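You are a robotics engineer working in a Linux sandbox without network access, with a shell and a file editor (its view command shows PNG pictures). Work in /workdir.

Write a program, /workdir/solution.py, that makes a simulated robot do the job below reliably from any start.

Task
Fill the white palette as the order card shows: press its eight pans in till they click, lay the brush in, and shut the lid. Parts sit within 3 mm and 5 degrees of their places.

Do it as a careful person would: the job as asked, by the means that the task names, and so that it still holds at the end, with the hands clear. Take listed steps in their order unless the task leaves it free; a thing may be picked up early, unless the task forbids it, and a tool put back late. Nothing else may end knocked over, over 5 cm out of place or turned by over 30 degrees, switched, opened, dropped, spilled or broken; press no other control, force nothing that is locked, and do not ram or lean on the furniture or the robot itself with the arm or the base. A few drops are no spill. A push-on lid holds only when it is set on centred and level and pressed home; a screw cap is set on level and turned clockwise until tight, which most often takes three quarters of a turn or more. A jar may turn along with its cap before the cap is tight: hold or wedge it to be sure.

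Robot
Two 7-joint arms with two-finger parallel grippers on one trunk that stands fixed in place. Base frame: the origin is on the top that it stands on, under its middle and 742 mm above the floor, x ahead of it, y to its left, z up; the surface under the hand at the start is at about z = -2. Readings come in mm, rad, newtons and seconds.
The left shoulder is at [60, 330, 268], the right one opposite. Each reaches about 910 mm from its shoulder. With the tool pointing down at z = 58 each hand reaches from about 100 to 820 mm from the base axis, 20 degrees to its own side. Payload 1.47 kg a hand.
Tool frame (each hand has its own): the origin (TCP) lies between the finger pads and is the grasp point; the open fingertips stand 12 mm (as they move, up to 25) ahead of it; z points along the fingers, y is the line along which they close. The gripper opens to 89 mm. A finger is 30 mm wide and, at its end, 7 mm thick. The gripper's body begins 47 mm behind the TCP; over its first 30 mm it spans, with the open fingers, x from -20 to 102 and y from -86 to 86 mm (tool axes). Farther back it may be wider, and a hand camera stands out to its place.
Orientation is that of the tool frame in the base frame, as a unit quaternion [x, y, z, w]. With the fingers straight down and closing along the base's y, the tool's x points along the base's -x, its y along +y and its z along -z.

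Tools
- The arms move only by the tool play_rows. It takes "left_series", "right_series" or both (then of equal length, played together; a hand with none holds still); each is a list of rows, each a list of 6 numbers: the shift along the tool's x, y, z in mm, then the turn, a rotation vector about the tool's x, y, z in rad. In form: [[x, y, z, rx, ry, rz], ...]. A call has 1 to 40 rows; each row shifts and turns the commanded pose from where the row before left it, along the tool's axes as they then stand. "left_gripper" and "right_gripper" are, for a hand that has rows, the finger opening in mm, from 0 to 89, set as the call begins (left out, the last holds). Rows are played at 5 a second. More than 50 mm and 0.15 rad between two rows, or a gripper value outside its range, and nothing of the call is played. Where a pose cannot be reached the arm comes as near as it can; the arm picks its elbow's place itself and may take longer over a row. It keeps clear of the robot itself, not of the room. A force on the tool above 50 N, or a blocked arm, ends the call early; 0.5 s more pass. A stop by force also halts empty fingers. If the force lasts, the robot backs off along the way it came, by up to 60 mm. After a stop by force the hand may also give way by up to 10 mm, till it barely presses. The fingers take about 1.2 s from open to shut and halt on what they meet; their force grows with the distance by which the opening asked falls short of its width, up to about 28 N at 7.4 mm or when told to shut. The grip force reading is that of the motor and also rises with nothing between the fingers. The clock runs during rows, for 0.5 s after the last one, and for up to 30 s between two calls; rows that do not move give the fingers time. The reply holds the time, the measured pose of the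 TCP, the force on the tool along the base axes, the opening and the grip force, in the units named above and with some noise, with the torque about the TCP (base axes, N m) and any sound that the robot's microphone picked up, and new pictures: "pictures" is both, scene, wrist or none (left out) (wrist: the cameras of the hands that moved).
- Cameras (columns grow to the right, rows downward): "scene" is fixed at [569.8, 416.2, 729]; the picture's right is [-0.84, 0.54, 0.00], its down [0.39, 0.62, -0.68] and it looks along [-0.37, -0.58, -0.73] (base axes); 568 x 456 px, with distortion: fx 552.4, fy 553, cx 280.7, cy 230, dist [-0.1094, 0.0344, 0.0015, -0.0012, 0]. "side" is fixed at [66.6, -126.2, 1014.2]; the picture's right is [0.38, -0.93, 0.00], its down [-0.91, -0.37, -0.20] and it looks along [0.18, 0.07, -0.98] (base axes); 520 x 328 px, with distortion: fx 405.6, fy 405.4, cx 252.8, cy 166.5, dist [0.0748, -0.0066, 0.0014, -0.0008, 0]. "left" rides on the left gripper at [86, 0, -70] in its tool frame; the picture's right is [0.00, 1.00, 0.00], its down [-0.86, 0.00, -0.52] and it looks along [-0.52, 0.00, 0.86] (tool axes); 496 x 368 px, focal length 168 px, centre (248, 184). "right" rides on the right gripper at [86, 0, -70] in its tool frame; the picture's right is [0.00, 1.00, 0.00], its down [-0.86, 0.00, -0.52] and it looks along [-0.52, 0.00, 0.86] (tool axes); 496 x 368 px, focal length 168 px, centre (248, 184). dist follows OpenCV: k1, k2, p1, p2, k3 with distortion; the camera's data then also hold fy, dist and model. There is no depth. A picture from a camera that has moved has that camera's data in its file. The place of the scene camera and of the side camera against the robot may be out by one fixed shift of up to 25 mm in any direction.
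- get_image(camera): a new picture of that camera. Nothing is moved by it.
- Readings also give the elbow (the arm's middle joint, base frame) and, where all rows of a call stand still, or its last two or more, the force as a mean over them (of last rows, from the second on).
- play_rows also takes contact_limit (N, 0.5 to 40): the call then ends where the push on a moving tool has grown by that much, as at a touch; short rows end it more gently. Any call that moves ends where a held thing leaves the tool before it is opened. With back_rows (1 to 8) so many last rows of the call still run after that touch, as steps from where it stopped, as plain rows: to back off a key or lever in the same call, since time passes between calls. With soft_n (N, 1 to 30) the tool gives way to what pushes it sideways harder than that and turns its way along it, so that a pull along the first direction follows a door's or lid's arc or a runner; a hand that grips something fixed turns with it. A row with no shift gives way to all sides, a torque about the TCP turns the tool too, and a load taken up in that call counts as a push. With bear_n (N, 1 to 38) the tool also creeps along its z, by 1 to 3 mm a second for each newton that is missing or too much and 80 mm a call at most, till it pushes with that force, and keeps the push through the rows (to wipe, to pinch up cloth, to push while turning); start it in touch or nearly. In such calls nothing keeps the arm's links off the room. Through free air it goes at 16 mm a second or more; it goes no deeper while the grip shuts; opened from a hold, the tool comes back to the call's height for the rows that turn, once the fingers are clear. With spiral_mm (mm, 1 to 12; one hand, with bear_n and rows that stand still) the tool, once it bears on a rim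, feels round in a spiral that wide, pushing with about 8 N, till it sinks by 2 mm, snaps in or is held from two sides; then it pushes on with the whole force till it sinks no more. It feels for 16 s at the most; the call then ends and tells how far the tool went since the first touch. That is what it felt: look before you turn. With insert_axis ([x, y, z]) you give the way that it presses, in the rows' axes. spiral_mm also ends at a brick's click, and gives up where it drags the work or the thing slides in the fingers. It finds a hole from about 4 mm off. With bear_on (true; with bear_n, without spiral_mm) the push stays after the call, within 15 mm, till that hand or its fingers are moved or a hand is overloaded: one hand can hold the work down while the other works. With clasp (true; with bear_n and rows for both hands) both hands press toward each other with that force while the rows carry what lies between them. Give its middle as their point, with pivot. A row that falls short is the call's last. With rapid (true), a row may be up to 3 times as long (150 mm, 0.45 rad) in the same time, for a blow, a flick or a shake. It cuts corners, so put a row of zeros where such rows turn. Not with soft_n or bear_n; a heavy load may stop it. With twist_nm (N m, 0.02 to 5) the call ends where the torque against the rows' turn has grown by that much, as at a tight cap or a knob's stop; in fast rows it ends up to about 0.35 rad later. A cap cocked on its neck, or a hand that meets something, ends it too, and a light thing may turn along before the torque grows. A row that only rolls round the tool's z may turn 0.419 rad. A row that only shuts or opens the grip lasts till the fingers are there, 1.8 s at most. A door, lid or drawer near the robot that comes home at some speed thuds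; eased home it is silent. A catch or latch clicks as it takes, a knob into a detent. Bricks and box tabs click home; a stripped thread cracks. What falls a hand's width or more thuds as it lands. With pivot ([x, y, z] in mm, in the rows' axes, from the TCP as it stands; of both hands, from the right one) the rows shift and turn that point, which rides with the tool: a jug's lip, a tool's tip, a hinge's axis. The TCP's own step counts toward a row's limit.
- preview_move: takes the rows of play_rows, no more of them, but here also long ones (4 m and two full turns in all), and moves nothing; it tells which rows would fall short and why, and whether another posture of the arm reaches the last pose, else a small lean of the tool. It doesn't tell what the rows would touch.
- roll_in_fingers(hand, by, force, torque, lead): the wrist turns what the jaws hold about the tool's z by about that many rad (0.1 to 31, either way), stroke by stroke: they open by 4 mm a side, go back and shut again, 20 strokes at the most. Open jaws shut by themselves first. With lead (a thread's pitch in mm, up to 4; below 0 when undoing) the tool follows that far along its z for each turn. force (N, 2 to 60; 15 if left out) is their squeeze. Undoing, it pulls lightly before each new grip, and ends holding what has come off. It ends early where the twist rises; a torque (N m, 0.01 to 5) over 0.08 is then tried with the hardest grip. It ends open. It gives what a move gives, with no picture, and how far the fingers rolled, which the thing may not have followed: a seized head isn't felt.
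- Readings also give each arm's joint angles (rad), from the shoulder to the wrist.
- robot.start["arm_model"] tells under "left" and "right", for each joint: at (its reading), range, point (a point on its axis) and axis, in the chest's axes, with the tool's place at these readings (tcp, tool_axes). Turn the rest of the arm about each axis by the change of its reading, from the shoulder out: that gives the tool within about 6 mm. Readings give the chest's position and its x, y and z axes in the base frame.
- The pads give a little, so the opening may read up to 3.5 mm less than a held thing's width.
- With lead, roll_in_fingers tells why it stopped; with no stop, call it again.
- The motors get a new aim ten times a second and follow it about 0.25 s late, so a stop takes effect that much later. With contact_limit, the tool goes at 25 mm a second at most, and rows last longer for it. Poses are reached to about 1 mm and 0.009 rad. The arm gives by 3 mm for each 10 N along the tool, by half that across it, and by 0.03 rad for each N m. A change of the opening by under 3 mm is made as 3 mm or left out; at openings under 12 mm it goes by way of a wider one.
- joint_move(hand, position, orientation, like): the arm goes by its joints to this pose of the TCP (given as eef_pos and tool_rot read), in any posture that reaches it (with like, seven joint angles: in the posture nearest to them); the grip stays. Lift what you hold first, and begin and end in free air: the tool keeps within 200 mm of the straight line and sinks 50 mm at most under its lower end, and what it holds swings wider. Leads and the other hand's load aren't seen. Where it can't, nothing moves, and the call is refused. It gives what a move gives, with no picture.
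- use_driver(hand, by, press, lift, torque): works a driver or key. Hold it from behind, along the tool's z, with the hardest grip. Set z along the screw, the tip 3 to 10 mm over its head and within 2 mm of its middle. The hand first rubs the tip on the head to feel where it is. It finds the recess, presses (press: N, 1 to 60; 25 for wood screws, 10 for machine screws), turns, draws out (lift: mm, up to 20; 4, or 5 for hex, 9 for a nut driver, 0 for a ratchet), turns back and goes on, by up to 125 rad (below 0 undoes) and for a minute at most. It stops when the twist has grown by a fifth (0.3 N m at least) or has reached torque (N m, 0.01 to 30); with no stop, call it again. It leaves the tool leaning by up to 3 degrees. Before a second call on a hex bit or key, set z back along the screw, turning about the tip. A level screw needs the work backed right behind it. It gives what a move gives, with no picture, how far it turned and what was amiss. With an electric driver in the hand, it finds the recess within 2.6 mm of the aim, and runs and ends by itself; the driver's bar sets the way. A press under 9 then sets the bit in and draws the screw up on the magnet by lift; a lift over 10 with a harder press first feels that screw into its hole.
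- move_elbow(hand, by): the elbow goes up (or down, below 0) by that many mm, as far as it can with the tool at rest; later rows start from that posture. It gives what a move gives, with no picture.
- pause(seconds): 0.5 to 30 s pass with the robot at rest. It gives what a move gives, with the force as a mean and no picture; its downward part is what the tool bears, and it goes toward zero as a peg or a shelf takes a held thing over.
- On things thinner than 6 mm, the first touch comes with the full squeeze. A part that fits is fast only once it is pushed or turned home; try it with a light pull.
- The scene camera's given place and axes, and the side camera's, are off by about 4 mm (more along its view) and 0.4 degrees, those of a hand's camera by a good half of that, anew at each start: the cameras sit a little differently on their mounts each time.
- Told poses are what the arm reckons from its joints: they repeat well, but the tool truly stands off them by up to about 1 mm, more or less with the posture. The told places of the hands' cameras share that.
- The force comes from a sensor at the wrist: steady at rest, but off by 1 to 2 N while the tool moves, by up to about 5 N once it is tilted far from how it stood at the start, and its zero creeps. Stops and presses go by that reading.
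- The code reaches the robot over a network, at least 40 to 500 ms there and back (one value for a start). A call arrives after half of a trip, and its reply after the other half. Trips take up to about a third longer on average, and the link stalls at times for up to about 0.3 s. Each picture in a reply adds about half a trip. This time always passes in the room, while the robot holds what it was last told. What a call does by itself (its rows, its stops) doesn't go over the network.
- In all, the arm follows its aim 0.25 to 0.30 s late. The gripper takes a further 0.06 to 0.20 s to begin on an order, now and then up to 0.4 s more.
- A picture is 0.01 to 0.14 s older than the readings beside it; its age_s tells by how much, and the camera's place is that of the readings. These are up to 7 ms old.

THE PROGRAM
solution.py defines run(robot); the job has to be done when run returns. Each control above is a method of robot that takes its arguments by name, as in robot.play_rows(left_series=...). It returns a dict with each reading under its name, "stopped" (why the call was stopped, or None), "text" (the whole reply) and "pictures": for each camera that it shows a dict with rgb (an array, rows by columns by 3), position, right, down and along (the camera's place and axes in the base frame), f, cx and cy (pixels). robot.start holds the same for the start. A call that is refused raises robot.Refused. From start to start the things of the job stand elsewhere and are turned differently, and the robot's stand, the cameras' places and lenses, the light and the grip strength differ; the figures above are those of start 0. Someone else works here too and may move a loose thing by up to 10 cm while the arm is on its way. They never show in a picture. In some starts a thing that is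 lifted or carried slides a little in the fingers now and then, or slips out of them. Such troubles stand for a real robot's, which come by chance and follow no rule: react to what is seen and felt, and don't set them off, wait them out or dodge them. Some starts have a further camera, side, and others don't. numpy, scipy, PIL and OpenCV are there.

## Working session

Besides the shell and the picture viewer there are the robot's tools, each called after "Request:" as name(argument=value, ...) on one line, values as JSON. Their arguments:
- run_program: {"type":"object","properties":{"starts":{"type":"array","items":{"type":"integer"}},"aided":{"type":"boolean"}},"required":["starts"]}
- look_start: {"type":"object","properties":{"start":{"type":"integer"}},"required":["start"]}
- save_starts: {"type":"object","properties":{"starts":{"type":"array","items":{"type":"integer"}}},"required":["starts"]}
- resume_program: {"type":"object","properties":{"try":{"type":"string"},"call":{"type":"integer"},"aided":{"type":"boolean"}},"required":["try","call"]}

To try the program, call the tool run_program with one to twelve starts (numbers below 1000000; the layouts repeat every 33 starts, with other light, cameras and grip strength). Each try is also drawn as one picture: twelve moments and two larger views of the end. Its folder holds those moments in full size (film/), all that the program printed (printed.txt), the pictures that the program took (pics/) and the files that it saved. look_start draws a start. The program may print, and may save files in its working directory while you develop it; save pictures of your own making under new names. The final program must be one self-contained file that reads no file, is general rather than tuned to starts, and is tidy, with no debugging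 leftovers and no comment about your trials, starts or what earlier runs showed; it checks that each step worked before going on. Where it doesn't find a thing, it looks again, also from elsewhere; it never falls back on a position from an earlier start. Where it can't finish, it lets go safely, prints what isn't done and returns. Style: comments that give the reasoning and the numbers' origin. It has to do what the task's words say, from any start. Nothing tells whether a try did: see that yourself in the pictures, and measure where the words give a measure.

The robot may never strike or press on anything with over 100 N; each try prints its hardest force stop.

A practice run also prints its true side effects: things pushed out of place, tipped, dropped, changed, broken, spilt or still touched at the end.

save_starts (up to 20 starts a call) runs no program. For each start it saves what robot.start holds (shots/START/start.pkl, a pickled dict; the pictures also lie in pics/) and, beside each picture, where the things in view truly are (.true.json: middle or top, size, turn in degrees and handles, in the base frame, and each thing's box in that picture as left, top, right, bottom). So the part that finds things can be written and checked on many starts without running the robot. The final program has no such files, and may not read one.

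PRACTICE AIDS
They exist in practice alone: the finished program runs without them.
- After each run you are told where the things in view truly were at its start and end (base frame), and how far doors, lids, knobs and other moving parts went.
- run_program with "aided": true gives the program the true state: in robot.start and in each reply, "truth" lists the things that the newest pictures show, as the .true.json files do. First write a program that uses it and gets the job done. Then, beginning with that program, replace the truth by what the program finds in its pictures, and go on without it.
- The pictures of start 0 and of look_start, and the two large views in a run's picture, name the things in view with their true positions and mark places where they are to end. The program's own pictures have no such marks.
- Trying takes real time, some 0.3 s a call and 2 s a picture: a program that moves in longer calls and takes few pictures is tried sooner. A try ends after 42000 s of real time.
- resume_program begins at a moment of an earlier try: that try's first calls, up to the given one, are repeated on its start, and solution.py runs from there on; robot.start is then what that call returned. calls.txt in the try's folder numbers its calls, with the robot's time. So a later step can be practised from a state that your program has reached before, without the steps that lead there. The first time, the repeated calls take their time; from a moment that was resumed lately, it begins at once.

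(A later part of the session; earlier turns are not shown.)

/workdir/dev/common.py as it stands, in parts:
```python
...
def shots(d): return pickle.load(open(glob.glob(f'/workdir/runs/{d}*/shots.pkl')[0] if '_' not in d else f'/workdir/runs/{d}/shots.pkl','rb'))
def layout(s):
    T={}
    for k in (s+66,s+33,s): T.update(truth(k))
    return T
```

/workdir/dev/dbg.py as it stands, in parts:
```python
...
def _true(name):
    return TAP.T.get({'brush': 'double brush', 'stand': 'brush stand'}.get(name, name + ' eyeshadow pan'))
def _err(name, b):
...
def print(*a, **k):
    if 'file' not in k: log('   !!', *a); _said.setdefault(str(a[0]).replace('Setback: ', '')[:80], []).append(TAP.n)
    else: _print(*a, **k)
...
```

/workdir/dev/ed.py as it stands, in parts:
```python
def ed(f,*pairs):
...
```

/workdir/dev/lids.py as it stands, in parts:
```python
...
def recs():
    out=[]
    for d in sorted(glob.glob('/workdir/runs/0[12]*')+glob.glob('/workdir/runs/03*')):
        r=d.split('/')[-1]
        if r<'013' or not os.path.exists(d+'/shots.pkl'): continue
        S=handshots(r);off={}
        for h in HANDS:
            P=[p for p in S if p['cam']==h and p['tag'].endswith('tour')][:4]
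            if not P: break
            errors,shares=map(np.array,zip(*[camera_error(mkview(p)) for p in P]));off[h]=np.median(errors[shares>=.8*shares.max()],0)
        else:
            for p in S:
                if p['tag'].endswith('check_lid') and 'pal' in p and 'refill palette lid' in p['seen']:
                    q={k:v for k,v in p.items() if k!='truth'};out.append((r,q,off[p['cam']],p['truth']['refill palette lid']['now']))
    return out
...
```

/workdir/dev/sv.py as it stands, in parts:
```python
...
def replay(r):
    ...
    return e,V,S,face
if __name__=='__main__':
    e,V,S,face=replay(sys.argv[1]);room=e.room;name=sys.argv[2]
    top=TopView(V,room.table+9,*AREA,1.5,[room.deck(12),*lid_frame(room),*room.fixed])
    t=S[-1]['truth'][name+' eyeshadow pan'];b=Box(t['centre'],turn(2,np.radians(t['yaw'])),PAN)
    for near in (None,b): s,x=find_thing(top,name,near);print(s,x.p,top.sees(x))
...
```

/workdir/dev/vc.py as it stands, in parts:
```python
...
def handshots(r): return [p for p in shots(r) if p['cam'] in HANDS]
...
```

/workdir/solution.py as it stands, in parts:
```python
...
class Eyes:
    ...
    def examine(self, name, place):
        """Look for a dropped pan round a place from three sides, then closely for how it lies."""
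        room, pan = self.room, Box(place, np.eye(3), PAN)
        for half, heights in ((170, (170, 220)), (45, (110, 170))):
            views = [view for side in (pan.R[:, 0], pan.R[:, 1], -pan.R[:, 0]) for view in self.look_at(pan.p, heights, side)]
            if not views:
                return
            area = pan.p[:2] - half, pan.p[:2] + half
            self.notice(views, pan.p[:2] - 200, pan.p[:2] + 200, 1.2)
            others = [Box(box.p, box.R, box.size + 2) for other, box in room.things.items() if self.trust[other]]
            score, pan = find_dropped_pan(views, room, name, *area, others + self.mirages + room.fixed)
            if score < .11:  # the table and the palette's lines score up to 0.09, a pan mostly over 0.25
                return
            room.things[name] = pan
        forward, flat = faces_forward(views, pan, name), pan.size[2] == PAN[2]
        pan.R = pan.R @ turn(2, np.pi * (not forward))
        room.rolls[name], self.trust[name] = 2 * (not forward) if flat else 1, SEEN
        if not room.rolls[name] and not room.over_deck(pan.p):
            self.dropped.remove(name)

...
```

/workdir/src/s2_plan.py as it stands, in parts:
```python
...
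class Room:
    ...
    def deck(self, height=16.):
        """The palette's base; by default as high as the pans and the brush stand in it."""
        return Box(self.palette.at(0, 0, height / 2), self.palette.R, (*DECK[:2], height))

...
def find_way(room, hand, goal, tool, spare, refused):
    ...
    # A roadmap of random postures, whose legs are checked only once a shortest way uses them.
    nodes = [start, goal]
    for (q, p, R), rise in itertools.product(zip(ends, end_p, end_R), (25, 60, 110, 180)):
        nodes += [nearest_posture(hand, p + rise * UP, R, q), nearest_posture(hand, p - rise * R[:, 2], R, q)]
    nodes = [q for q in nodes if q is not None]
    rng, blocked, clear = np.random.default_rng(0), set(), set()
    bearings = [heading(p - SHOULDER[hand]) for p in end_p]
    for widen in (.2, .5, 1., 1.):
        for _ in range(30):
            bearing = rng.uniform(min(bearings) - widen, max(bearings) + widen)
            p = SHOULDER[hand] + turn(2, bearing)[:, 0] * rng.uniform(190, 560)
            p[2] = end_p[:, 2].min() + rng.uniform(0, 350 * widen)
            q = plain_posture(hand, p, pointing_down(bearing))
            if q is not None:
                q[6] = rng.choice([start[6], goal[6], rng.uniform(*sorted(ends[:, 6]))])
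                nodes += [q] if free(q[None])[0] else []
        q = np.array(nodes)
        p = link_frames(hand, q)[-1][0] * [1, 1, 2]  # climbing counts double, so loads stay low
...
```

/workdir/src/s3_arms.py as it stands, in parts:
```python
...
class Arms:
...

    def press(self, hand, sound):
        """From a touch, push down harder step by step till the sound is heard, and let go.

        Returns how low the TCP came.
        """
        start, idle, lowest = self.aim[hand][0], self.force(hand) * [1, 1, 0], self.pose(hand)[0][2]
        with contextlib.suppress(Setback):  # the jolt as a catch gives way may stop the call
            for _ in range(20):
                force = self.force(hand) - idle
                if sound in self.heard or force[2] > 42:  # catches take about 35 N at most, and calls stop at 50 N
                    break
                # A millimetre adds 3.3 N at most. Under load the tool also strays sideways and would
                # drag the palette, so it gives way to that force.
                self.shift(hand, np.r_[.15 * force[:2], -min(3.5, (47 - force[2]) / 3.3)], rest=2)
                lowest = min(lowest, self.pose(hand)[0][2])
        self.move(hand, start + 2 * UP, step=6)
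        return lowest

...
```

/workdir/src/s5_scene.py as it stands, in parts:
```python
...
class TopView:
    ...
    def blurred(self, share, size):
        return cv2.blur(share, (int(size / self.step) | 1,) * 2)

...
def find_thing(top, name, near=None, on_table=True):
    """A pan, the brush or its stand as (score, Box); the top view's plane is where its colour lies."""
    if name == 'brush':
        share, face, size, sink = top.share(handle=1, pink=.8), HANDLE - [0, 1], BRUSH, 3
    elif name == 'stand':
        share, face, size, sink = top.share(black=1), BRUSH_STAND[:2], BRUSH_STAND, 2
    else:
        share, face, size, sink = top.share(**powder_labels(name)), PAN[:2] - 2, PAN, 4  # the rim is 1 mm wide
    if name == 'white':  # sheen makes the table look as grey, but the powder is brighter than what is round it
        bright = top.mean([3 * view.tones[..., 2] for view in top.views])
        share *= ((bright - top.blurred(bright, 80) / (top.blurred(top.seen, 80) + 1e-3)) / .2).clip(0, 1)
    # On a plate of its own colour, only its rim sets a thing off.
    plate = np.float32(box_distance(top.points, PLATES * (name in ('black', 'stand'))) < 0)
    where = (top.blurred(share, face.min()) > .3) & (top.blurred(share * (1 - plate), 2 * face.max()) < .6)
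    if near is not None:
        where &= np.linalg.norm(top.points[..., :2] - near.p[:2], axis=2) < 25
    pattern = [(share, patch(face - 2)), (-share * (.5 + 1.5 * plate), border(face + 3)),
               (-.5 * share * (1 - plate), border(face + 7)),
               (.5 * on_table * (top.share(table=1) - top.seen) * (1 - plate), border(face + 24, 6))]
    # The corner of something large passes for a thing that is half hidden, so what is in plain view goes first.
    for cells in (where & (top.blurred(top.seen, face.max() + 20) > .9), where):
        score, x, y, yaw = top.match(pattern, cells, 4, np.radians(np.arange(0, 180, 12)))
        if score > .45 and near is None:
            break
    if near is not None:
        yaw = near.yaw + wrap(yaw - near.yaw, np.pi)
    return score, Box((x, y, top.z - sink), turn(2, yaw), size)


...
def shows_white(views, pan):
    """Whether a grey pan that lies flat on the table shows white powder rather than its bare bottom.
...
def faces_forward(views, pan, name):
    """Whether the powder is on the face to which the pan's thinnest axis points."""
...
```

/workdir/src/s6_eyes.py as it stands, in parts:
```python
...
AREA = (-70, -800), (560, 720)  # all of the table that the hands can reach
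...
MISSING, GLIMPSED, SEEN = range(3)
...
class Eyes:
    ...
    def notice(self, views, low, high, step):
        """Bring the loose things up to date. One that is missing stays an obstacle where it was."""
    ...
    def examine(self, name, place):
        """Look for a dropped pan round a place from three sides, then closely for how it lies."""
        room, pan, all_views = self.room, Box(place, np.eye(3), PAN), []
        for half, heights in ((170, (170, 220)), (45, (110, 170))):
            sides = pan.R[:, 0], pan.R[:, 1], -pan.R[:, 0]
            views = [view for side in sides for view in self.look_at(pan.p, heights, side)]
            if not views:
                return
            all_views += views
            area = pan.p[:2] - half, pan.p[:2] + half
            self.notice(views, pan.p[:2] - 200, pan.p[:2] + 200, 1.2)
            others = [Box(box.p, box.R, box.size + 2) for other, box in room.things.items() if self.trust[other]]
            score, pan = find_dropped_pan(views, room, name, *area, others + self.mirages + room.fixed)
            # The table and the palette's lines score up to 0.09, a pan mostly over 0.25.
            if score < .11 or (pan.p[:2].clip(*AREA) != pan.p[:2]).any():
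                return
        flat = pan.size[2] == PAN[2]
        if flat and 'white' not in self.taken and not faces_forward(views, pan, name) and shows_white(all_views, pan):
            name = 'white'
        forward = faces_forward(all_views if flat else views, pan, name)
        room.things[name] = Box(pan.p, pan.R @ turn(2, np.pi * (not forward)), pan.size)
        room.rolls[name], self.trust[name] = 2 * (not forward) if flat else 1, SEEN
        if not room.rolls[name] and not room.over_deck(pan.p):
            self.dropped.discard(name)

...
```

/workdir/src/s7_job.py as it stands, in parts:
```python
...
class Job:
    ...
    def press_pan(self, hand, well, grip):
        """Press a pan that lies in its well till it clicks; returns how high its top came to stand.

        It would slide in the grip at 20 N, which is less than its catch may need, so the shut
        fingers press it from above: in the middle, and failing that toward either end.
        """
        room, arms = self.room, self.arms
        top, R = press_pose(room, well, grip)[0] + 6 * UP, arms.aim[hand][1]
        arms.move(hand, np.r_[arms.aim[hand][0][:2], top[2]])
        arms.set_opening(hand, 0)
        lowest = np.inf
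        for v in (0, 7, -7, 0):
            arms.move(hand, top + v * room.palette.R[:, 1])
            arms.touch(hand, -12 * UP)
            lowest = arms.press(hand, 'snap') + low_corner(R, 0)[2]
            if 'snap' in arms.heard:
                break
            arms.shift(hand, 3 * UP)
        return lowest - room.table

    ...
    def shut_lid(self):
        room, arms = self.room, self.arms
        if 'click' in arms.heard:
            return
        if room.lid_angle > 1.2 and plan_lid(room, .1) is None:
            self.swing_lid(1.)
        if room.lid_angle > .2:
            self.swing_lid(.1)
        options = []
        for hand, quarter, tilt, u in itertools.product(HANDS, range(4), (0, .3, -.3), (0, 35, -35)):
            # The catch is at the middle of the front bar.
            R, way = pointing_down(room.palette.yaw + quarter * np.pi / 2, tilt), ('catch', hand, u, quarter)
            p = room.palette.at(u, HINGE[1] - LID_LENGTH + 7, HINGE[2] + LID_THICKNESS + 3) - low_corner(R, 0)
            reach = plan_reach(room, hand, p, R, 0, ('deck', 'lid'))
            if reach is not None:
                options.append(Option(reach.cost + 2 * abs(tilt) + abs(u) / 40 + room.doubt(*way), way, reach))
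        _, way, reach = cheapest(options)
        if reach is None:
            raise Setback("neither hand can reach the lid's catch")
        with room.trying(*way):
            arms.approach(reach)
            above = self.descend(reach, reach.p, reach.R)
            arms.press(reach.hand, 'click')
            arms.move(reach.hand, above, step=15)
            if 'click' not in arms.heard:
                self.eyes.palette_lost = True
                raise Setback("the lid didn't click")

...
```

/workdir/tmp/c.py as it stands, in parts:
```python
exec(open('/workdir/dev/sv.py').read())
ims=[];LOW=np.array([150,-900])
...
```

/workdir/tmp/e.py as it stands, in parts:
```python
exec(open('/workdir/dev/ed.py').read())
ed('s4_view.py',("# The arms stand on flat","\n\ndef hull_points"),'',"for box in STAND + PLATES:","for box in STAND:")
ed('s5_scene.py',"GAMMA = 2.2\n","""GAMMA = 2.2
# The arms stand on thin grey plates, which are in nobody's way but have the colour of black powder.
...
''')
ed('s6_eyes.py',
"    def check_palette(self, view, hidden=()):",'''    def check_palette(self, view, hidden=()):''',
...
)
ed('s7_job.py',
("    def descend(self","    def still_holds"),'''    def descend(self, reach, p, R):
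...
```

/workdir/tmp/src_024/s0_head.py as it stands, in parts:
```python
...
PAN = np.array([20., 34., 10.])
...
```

```bash
cd /workdir && python - <<'E'
exec(open('/workdir/dev/ed.py').read())
ed('s5_scene.py',
"""    for cells in (where & (top.blurred(top.seen, face.max() + 20) > .9), where):
""","""    plain = (top.blurred(top.seen, face.max() + 20) > .9) & (near is None)
    for cells in (where & plain, where):
""","if score > .45 and near is None:","if score > .45:",
"(int(size / self.step) | 1,) * 2)","(int(size / self.step) | 1,) * 2, borderType=cv2.BORDER_CONSTANT)")
ed('s6_eyes.py',
"""                return
        flat = pan.size[2] == PAN[2]
        if flat and 'white' not in self.taken and not faces_forward(views, pan, name) and shows_white(all_views, pan):
            name = 'white'
""","""                return
            room.things[name] = pan
        flat = pan.size[2] == PAN[2]
        if flat and self.trust['white'] != SEEN and not faces_forward(views, pan, name) and shows_white(all_views, pan):
            name = 'white'  # it isn't the one that was sought
""")
E
cat > dev/sv2.py <<'E'
exec(open('/workdir/dev/sv.py').read().split('if __name__')[0])
R=[d.split('/')[-1] for d in sorted(glob.glob('/workdir/runs/0*')) if d.split('/')[-1]>='013' and os.path.exists(d+'/shots.pkl')]
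R=list({r.split('_')[1]:r for r in R if sum(p['tag'].endswith('tour') for p in handshots(r))>5}.values())
for r in R[int(sys.argv[1])::2]:
    e,V,S,face=replay(r);e.notice(V,*AREA,1.5);T={**layout(int(r.split('start')[1])%33),**S[-1]['truth']};o=[]
    for n,tr in e.trust.items():
        t=T.get({'brush':'double brush','stand':'brush stand'}.get(n,n+' eyeshadow pan'))
        err=np.linalg.norm((e.room.things[n].p-t['centre'])[:2]) if t and tr else -1
        if tr<2 or err>5: o.append('%s:%d:%.0f%s'%(n,tr,err,t and np.round(t['centre'][:2]).tolist()))
    print(r,*o)
E
export OMP_NUM_THREADS=1; time (python dev/sv2.py 0 > tmp/o1 & python dev/sv2.py 1 > tmp/o2; wait); cat tmp/o1 tmp/o2
```

```text
013_start35 black:0:-1[182.0, -86.0]
015_start49 stand:2:9[322.0, -403.0]
015_start55
015_start40
023_start25 pink:1:0[161.0, 383.0] orange:1:1[338.0, -292.0]
023_start3
024_start18
024_start5 gold:1:1[31.0, -127.0]
027_start17
027_start9 brush:2:5[116.0, -238.0]
015_start38 gold:1:1[31.0, -127.0]
015_start53 white:1:372[60.0, 67.0]
015_start61 purple:1:0[296.0, 6.0]
023_start15
023_start26
023_start8
024_start20 white:1:371[60.0, 67.0]
024_start7
027_start32 white:0:-1[65.0, -572.0]
027_start2 stand:2:9[299.0, -384.0] black:1:1[182.0, -86.0]
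real	1m6.142s
user	1m56.102s
sys	0m12.850s
```

```bash
cd /workdir && for f in runs/0*/log.txt; do grep -B3 "heard: click" $f | grep -o "\] F \[[^]]*\]\|, [0-9.]*\] F\|limit at [0-9]* N" | tr -d '\n' | sed 's/\] F//g' ; grep -B3 "heard: click" $f | awk -v f=${f:5:12} '{match($0,/[-0-9.]+\] F \[[^]]*\]/); printf "%s | ", substr($0,RSTART,RLENGTH)} END{if(NR)print f}'; done | sed 's/^[^l]*\(limit at [0-9]* N\)/\1 /; s/^\(, [0-9.]*\)\{3\}, [0-9]*\.[0-9]//' ; grep -h -o "^[0-9]* [0-9.]* [a-z_/<>]* .*limit at [0-9]* N" runs/0[12]*/log.txt | sed -E 's/\[.*limit/ limit/' 
```

```text
46.1] F [0.7, -1.2, 0.9] | 44.8] F [-2.1, -2.1, 8.3] | 44.3] F [-0.9, -3.7, 11.9] | 42.4] F [-3.0, 1.1, 11.5] | 012_start0/l
45.1] F [-1.5, 3.0, 7.7] | 44.8] F [-1.4, 3.4, 10.9] | 43.3] F [-1.6, 3.8, 12.1] | 42.3] F [-0.6, 3.3, 12.4] | 013_start35/
44.9] F [-0.2, -0.1, 1.3] | 43.8] F [-2.0, -2.3, 5.9] | 42.2] F [-0.9, -1.5, 7.1] | 40.6] F [-1.7, -2.6, 10.3] | 015_start55/
limit at 50 N 46.9] F [0.4, -0.2, 1.7] | 46.1] F [-0.1, -2.7, 7.1] | 44.4] F [-1.1, -5.3, 12.0] | 42.9] F [0.3, -0.7, 2.2] | 024_start18/
47.2] F [-0.1, -0.4, 1.0] | 46.5] F [-1.3, -3.7, 7.2] | 45.7] F [-1.6, -4.6, 11.9] | 43.5] F [-0.2, -3.8, 13.2] | 024_start20/
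41.4] F [-0.1, 0.5, 1.0] | 40.8] F [-0.6, 3.0, 5.7] | 40.0] F [-1.4, 5.9, 10.5] | 38.0] F [-1.3, 5.7, 12.5] | 024_start5/l
43.5] F [0.1, 1.0, 0.7] | 42.6] F [0.1, 1.2, 4.3] | 40.6] F [-0.1, 2.1, 6.7] | 39.4] F [-0.1, 5.1, 11.8] | 024_start7/l
41.1] F [1.4, -0.4, 0.4] | 40.4] F [1.2, -1.4, 4.0] | 39.5] F [-0.5, -4.1, 9.7] | 37.4] F [0.1, -4.2, 11.9] | 027_start17/
38.1] F [-1.0, 0.6, 0.6] | 36.9] F [-0.7, 1.1, 5.0] | 36.5] F [-2.7, 3.6, 11.7] | 33.9] F [-2.9, 4.3, 13.5] | 027_start2/l
41.9] F [0.0, -0.8, 0.1] | 40.7] F [-1.6, 1.4, 5.9] | 39.4] F [-1.0, 1.9, 9.0] | 37.3] F [-2.0, 3.5, 12.6] | 027_start32/
limit at 64 N 50.5] F [0.0, 0.0, 0.5] | 44.8] F [-0.2, 0.3, 1.6] | 43.2] F [-3.0, 2.4, 8.7] | 41.0] F [0.6, -0.1, 1.3] | 027_start9/l
176 392.7 pan/fetch/seek/look_at/approach/travel/swing r  limit at 61 N
   !! Setback: stopped (right hand): the force on the tool passed its limit at 61 N
116 251.0 et_pan/fetch/lay_aside/approach/travel/swing l  limit at 58 N
   !! Setback: stopped in row 34 (left hand): the force on the tool passed its limit at 58 N
126 275.9 recover/lay_aside/approach/travel/swing l  limit at 243 N
   !! Setback: stopped in row 14 (left hand): the force on the tool passed its limit at 243 N
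134 299.6 recover/lay_aside/approach/travel/swing l  limit at 50 N
   !! Setback: stopped in row 19 (left hand): the force on the tool passed its limit at 50 N
351 619.2 shut_lid/press r  limit at 50 N
   !! Setback: stopped in row 3 (right hand): the force on the tool passed its limit at 50 N
516 948.9 shut_lid/press l  limit at 64 N
```

```bash
cd /workdir && tail -8 runs/027_start9/calls.txt | cut -c1-160; cat > solution.py <<'E'
def run(robot):
    for i in range(16):
        r = robot.play_rows(left_series=[[0,0,.6,0,0,0]])
        print(r['left_eef_pos'][2], r['left_ft_force'][2], 'click' in r['text'], r['stopped'])
        if 'click' in r['text'] or r['stopped']: break
E
```

```text
513 944.5 s play_rows
514 946.5 s play_rows
515 947.7 s play_rows
516 948.9 s play_rows
517 949.9 s play_rows
518 951.3 s play_rows
519 954.1 s joint_move
520 957.1 s joint_move
```

Request:
resume_program(try="027_start9", call=514)

```text
start 9: the program ran to its end; ended at 954 s after 9 calls; force stops 0; side effects: pal lid is still touched; picture: runs/028_start9/film.png
truly, at the start (base frame, mm): refill palette middle [285.0, 184.0, 3.0], turned -72.0 degrees; double brush middle [116.0, -238.0, 3.0], turned -30.0 degrees; white eyeshadow pan middle [194.0, 14.0, 2.0], turned -153.0 degrees; pink eyeshadow pan middle [405.0, 450.0, 2.0], turned -66.0 degrees; gold eyeshadow pan middle [217.0, 478.0, 2.0], turned 27.0 degrees; orange eyeshadow pan middle [146.0, 174.0, 2.0], turned -9.0 degrees; teal eyeshadow pan middle [294.0, 341.0, 2.0], turned 128.0 degrees; brown eyeshadow pan middle [332.0, -64.0, 2.0], turned -30.0 degrees; purple eyeshadow pan middle [340.0, 30.0, 2.0], turned -72.0 degrees; black eyeshadow pan middle [325.0, 555.0, 2.0],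 turned -92.0 degrees; refill palette lid middle [362.0, 209.0, 40.0], turned to 125.8 degrees (shut 0.0, open 135.0); order card middle [591.0, 238.0, 130.0], turned -104.0 degrees; carton of empty palettes middle [605.0, 609.0, 52.0], turned -102.0 degrees; green eyeshadow pan middle [249.0, -39.0, 2.0], turned -96.0 degrees; blue eyeshadow pan middle [234.0, 367.0, 2.0], turned -99.0 degrees; carton of brushes middle [472.0, -291.0, 42.0], turned -87.0 degrees
truly, at the end (base frame, mm): refill palette middle [286.0, 186.0, 3.0], turned -72.0 degrees; double brush middle [307.0, 190.0, 7.0], turned 108.0 degrees; white eyeshadow pan middle [239.0, 259.0, 6.0], turned 108.0 degrees; pink eyeshadow pan middle [246.0, 236.0, 6.0], turned -72.0 degrees; gold eyeshadow pan middle [253.0, 213.0, 6.0], turned 108.0 degrees; orange eyeshadow pan middle [261.0, 190.0, 6.0], turned -72.0 degrees; teal eyeshadow pan middle [268.0, 167.0, 6.0], turned -72.0 degrees; brown eyeshadow pan middle [276.0, 144.0, 6.0], turned -72.0 degrees; purple eyeshadow pan middle [283.0, 122.0, 6.0], turned -72.0 degrees; black eyeshadow pan middle [290.0, 99.0, 6.0], turned -72.0 degrees; refill palette lid middle [286.0, 186.0, 15.0], turned to 0.3 degrees (shut 0.0, open 135.0); blue eyeshadow pan middle [234.0, 367.0, 2.0], turned -99.0 degrees; green eyeshadow pan middle [249.0, -39.0, 2.0], turned -96.0 degrees; brush stand middle [209.0, -144.0, 5.0], turned -8.0 degrees; order card middle [591.0, 238.0, 130.0], turned -104.0 degrees
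truly, parts that move: refill palette lid turns from 0 (shut) to 135 (open) degrees: 125.8 at the start, 0.3 to 133.1 on the way, 0.3 at the end
44.2 2.8 False None
44.1 3.6 False None
43.8 5.7 False None
43.8 6.1 False None
43.7 6.7 False None
43.3 9.0 False None
43.3 9.0 False None
43.1 9.9 False None
41.3 8.8 True None
```

```bash
cd /workdir && cat > solution.py <<'E'
def run(robot):
    for i in range(16):
        r = robot.play_rows(left_series=[[0,0,1.,0,0,0],[0,0,.01,0,0,0],[0,0,.01,0,0,0]], contact_limit=15)
        print(r['left_eef_pos'][2], r['left_ft_force'][2], 'click' in r['text'], r['stopped'])
        if 'click' in r['text'] or r['stopped']: break
E
```

```text
(no output)
```

Request:
resume_program(try="027_start9", call=514)

```text
start 9: the program ran to its end; ended at 953 s after 5 calls; force stops 0; side effects: pal lid is still touched; picture: runs/029_start9/film.png
truly, at the start (base frame, mm): refill palette middle [285.0, 184.0, 3.0], turned -72.0 degrees; double brush middle [116.0, -238.0, 3.0], turned -30.0 degrees; white eyeshadow pan middle [194.0, 14.0, 2.0], turned -153.0 degrees; pink eyeshadow pan middle [405.0, 450.0, 2.0], turned -66.0 degrees; gold eyeshadow pan middle [217.0, 478.0, 2.0], turned 27.0 degrees; orange eyeshadow pan middle [146.0, 174.0, 2.0], turned -9.0 degrees; teal eyeshadow pan middle [294.0, 341.0, 2.0], turned 128.0 degrees; brown eyeshadow pan middle [332.0, -64.0, 2.0], turned -30.0 degrees; purple eyeshadow pan middle [340.0, 30.0, 2.0], turned -72.0 degrees; black eyeshadow pan middle [325.0, 555.0, 2.0], turned -92.0 degrees; refill palette lid middle [362.0, 209.0, 40.0], turned to 125.8 degrees (shut 0.0, open 135.0); order card middle [591.0, 238.0, 130.0], turned -104.0 degrees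; carton of empty palettes middle [605.0, 609.0, 52.0], turned -102.0 degrees; green eyeshadow pan middle [249.0, -39.0, 2.0], turned -96.0 degrees; blue eyeshadow pan middle [234.0, 367.0, 2.0], turned -99.0 degrees; carton of brushes middle [472.0, -291.0, 42.0], turned -87.0 degrees
truly, at the end (base frame, mm): refill palette middle [286.0, 186.0, 3.0], turned -72.0 degrees; double brush middle [307.0, 190.0, 7.0], turned 108.0 degrees; white eyeshadow pan middle [239.0, 259.0, 6.0], turned 108.0 degrees; pink eyeshadow pan middle [246.0, 236.0, 6.0], turned -72.0 degrees; gold eyeshadow pan middle [253.0, 213.0, 6.0], turned 108.0 degrees; orange eyeshadow pan middle [261.0, 190.0, 6.0], turned -72.0 degrees; teal eyeshadow pan middle [268.0, 167.0, 6.0], turned -72.0 degrees; brown eyeshadow pan middle [275.0, 144.0, 6.0], turned -72.0 degrees; purple eyeshadow pan middle [283.0, 122.0, 6.0], turned -72.0 degrees; black eyeshadow pan middle [290.0, 99.0, 6.0], turned -72.0 degrees; refill palette lid middle [286.0, 186.0, 15.0], turned to 0.7 degrees (shut 0.0, open 135.0); blue eyeshadow pan middle [234.0, 367.0, 2.0], turned -99.0 degrees; green eyeshadow pan middle [249.0, -39.0, 2.0], turned -96.0 degrees; brush stand middle [209.0, -144.0, 5.0], turned -8.0 degrees; order card middle [591.0, 238.0, 130.0], turned -104.0 degrees
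truly, parts that move: refill palette lid turns from 0 (shut) to 135 (open) degrees: 125.8 at the start, 0.7 to 125.8 on the way, 0.7 at the end
44.2 2.9 False None
44.0 5.6 False None
43.8 6.5 False None
43.4 9.0 False None
41.7 8.6 True None
```

```bash
cd /workdir && cat >> solution.py <<'E'
    robot.play_rows(left_series=[[0,0,-6.,0,0,0]]*4)
    robot.pause(seconds=5)
E
```

```text
(no output)
```

Request:
resume_program(try="027_start9", call=514)

```text
start 9: the program ran to its end; ended at 960 s after 7 calls; force stops 0; side effects: none; picture: runs/030_start9/film.png
truly, at the start (base frame, mm): refill palette middle [285.0, 184.0, 3.0], turned -72.0 degrees; double brush middle [116.0, -238.0, 3.0], turned -30.0 degrees; white eyeshadow pan middle [194.0, 14.0, 2.0], turned -153.0 degrees; pink eyeshadow pan middle [405.0, 450.0, 2.0], turned -66.0 degrees; gold eyeshadow pan middle [217.0, 478.0, 2.0], turned 27.0 degrees; orange eyeshadow pan middle [146.0, 174.0, 2.0], turned -9.0 degrees; teal eyeshadow pan middle [294.0, 341.0, 2.0], turned 128.0 degrees; brown eyeshadow pan middle [332.0, -64.0, 2.0], turned -30.0 degrees; purple eyeshadow pan middle [340.0, 30.0, 2.0], turned -72.0 degrees; black eyeshadow pan middle [325.0, 555.0, 2.0], turned -92.0 degrees; refill palette lid middle [362.0, 209.0, 40.0], turned to 125.8 degrees (shut 0.0, open 135.0); order card middle [591.0, 238.0, 130.0], turned -104.0 degrees; carton of empty palettes middle [605.0, 609.0, 52.0], turned -102.0 degrees; green eyeshadow pan middle [249.0, -39.0, 2.0], turned -96.0 degrees; blue eyeshadow pan middle [234.0, 367.0, 2.0], turned -99.0 degrees; carton of brushes middle [472.0, -291.0, 42.0], turned -87.0 degrees
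truly, at the end (base frame, mm): refill palette middle [286.0, 186.0, 3.0], turned -72.0 degrees; double brush middle [307.0, 190.0, 7.0], turned 108.0 degrees; white eyeshadow pan middle [239.0, 259.0, 6.0], turned 108.0 degrees; pink eyeshadow pan middle [246.0, 236.0, 6.0], turned -72.0 degrees; gold eyeshadow pan middle [253.0, 213.0, 6.0], turned 108.0 degrees; orange eyeshadow pan middle [261.0, 190.0, 6.0], turned -72.0 degrees; teal eyeshadow pan middle [268.0, 167.0, 6.0], turned -72.0 degrees; brown eyeshadow pan middle [276.0, 144.0, 6.0], turned -72.0 degrees; purple eyeshadow pan middle [283.0, 122.0, 6.0], turned -72.0 degrees; black eyeshadow pan middle [290.0, 99.0, 6.0], turned -72.0 degrees; refill palette lid middle [286.0, 186.0, 14.0], turned to -0.0 degrees (shut 0.0, open 135.0); blue eyeshadow pan middle [234.0, 367.0, 2.0], turned -99.0 degrees; green eyeshadow pan middle [249.0, -39.0, 2.0], turned -96.0 degrees; brush stand middle [209.0, -144.0, 5.0], turned -8.0 degrees; order card middle [591.0, 238.0, 130.0], turned -104.0 degrees
truly, parts that move: refill palette lid turns from 0 (shut) to 135 (open) degrees: 125.8 at the start, -0 to 125.8 on the way, -0 at the end
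44.2 2.9 False None
44.0 5.6 False None
43.8 6.5 False None
43.4 9.0 False None
41.7 8.6 True None
```

```bash
cd /workdir && python - <<'E'
exec(open('/workdir/dev/ed.py').read())
ed('s3_arms.py',"def press(self, hand, sound):","def press(self, hand, sound, step):",
"for _ in range(20):\n                force","for _ in range(30):\n                force",
"-min(3.5, (47","-min(step, (47")
ed('s7_job.py',"arms.press(hand, 'snap')","arms.press(hand, 'snap', 3.5)",
"            arms.press(reach.hand, 'click')\n","            arms.press(reach.hand, 'click', 1.)  # in longer steps the lid would slam home once the catch gives way\n")
E
dev/mk.sh; cp -r src tmp/src_031
```

```text
2209 solution.py
```

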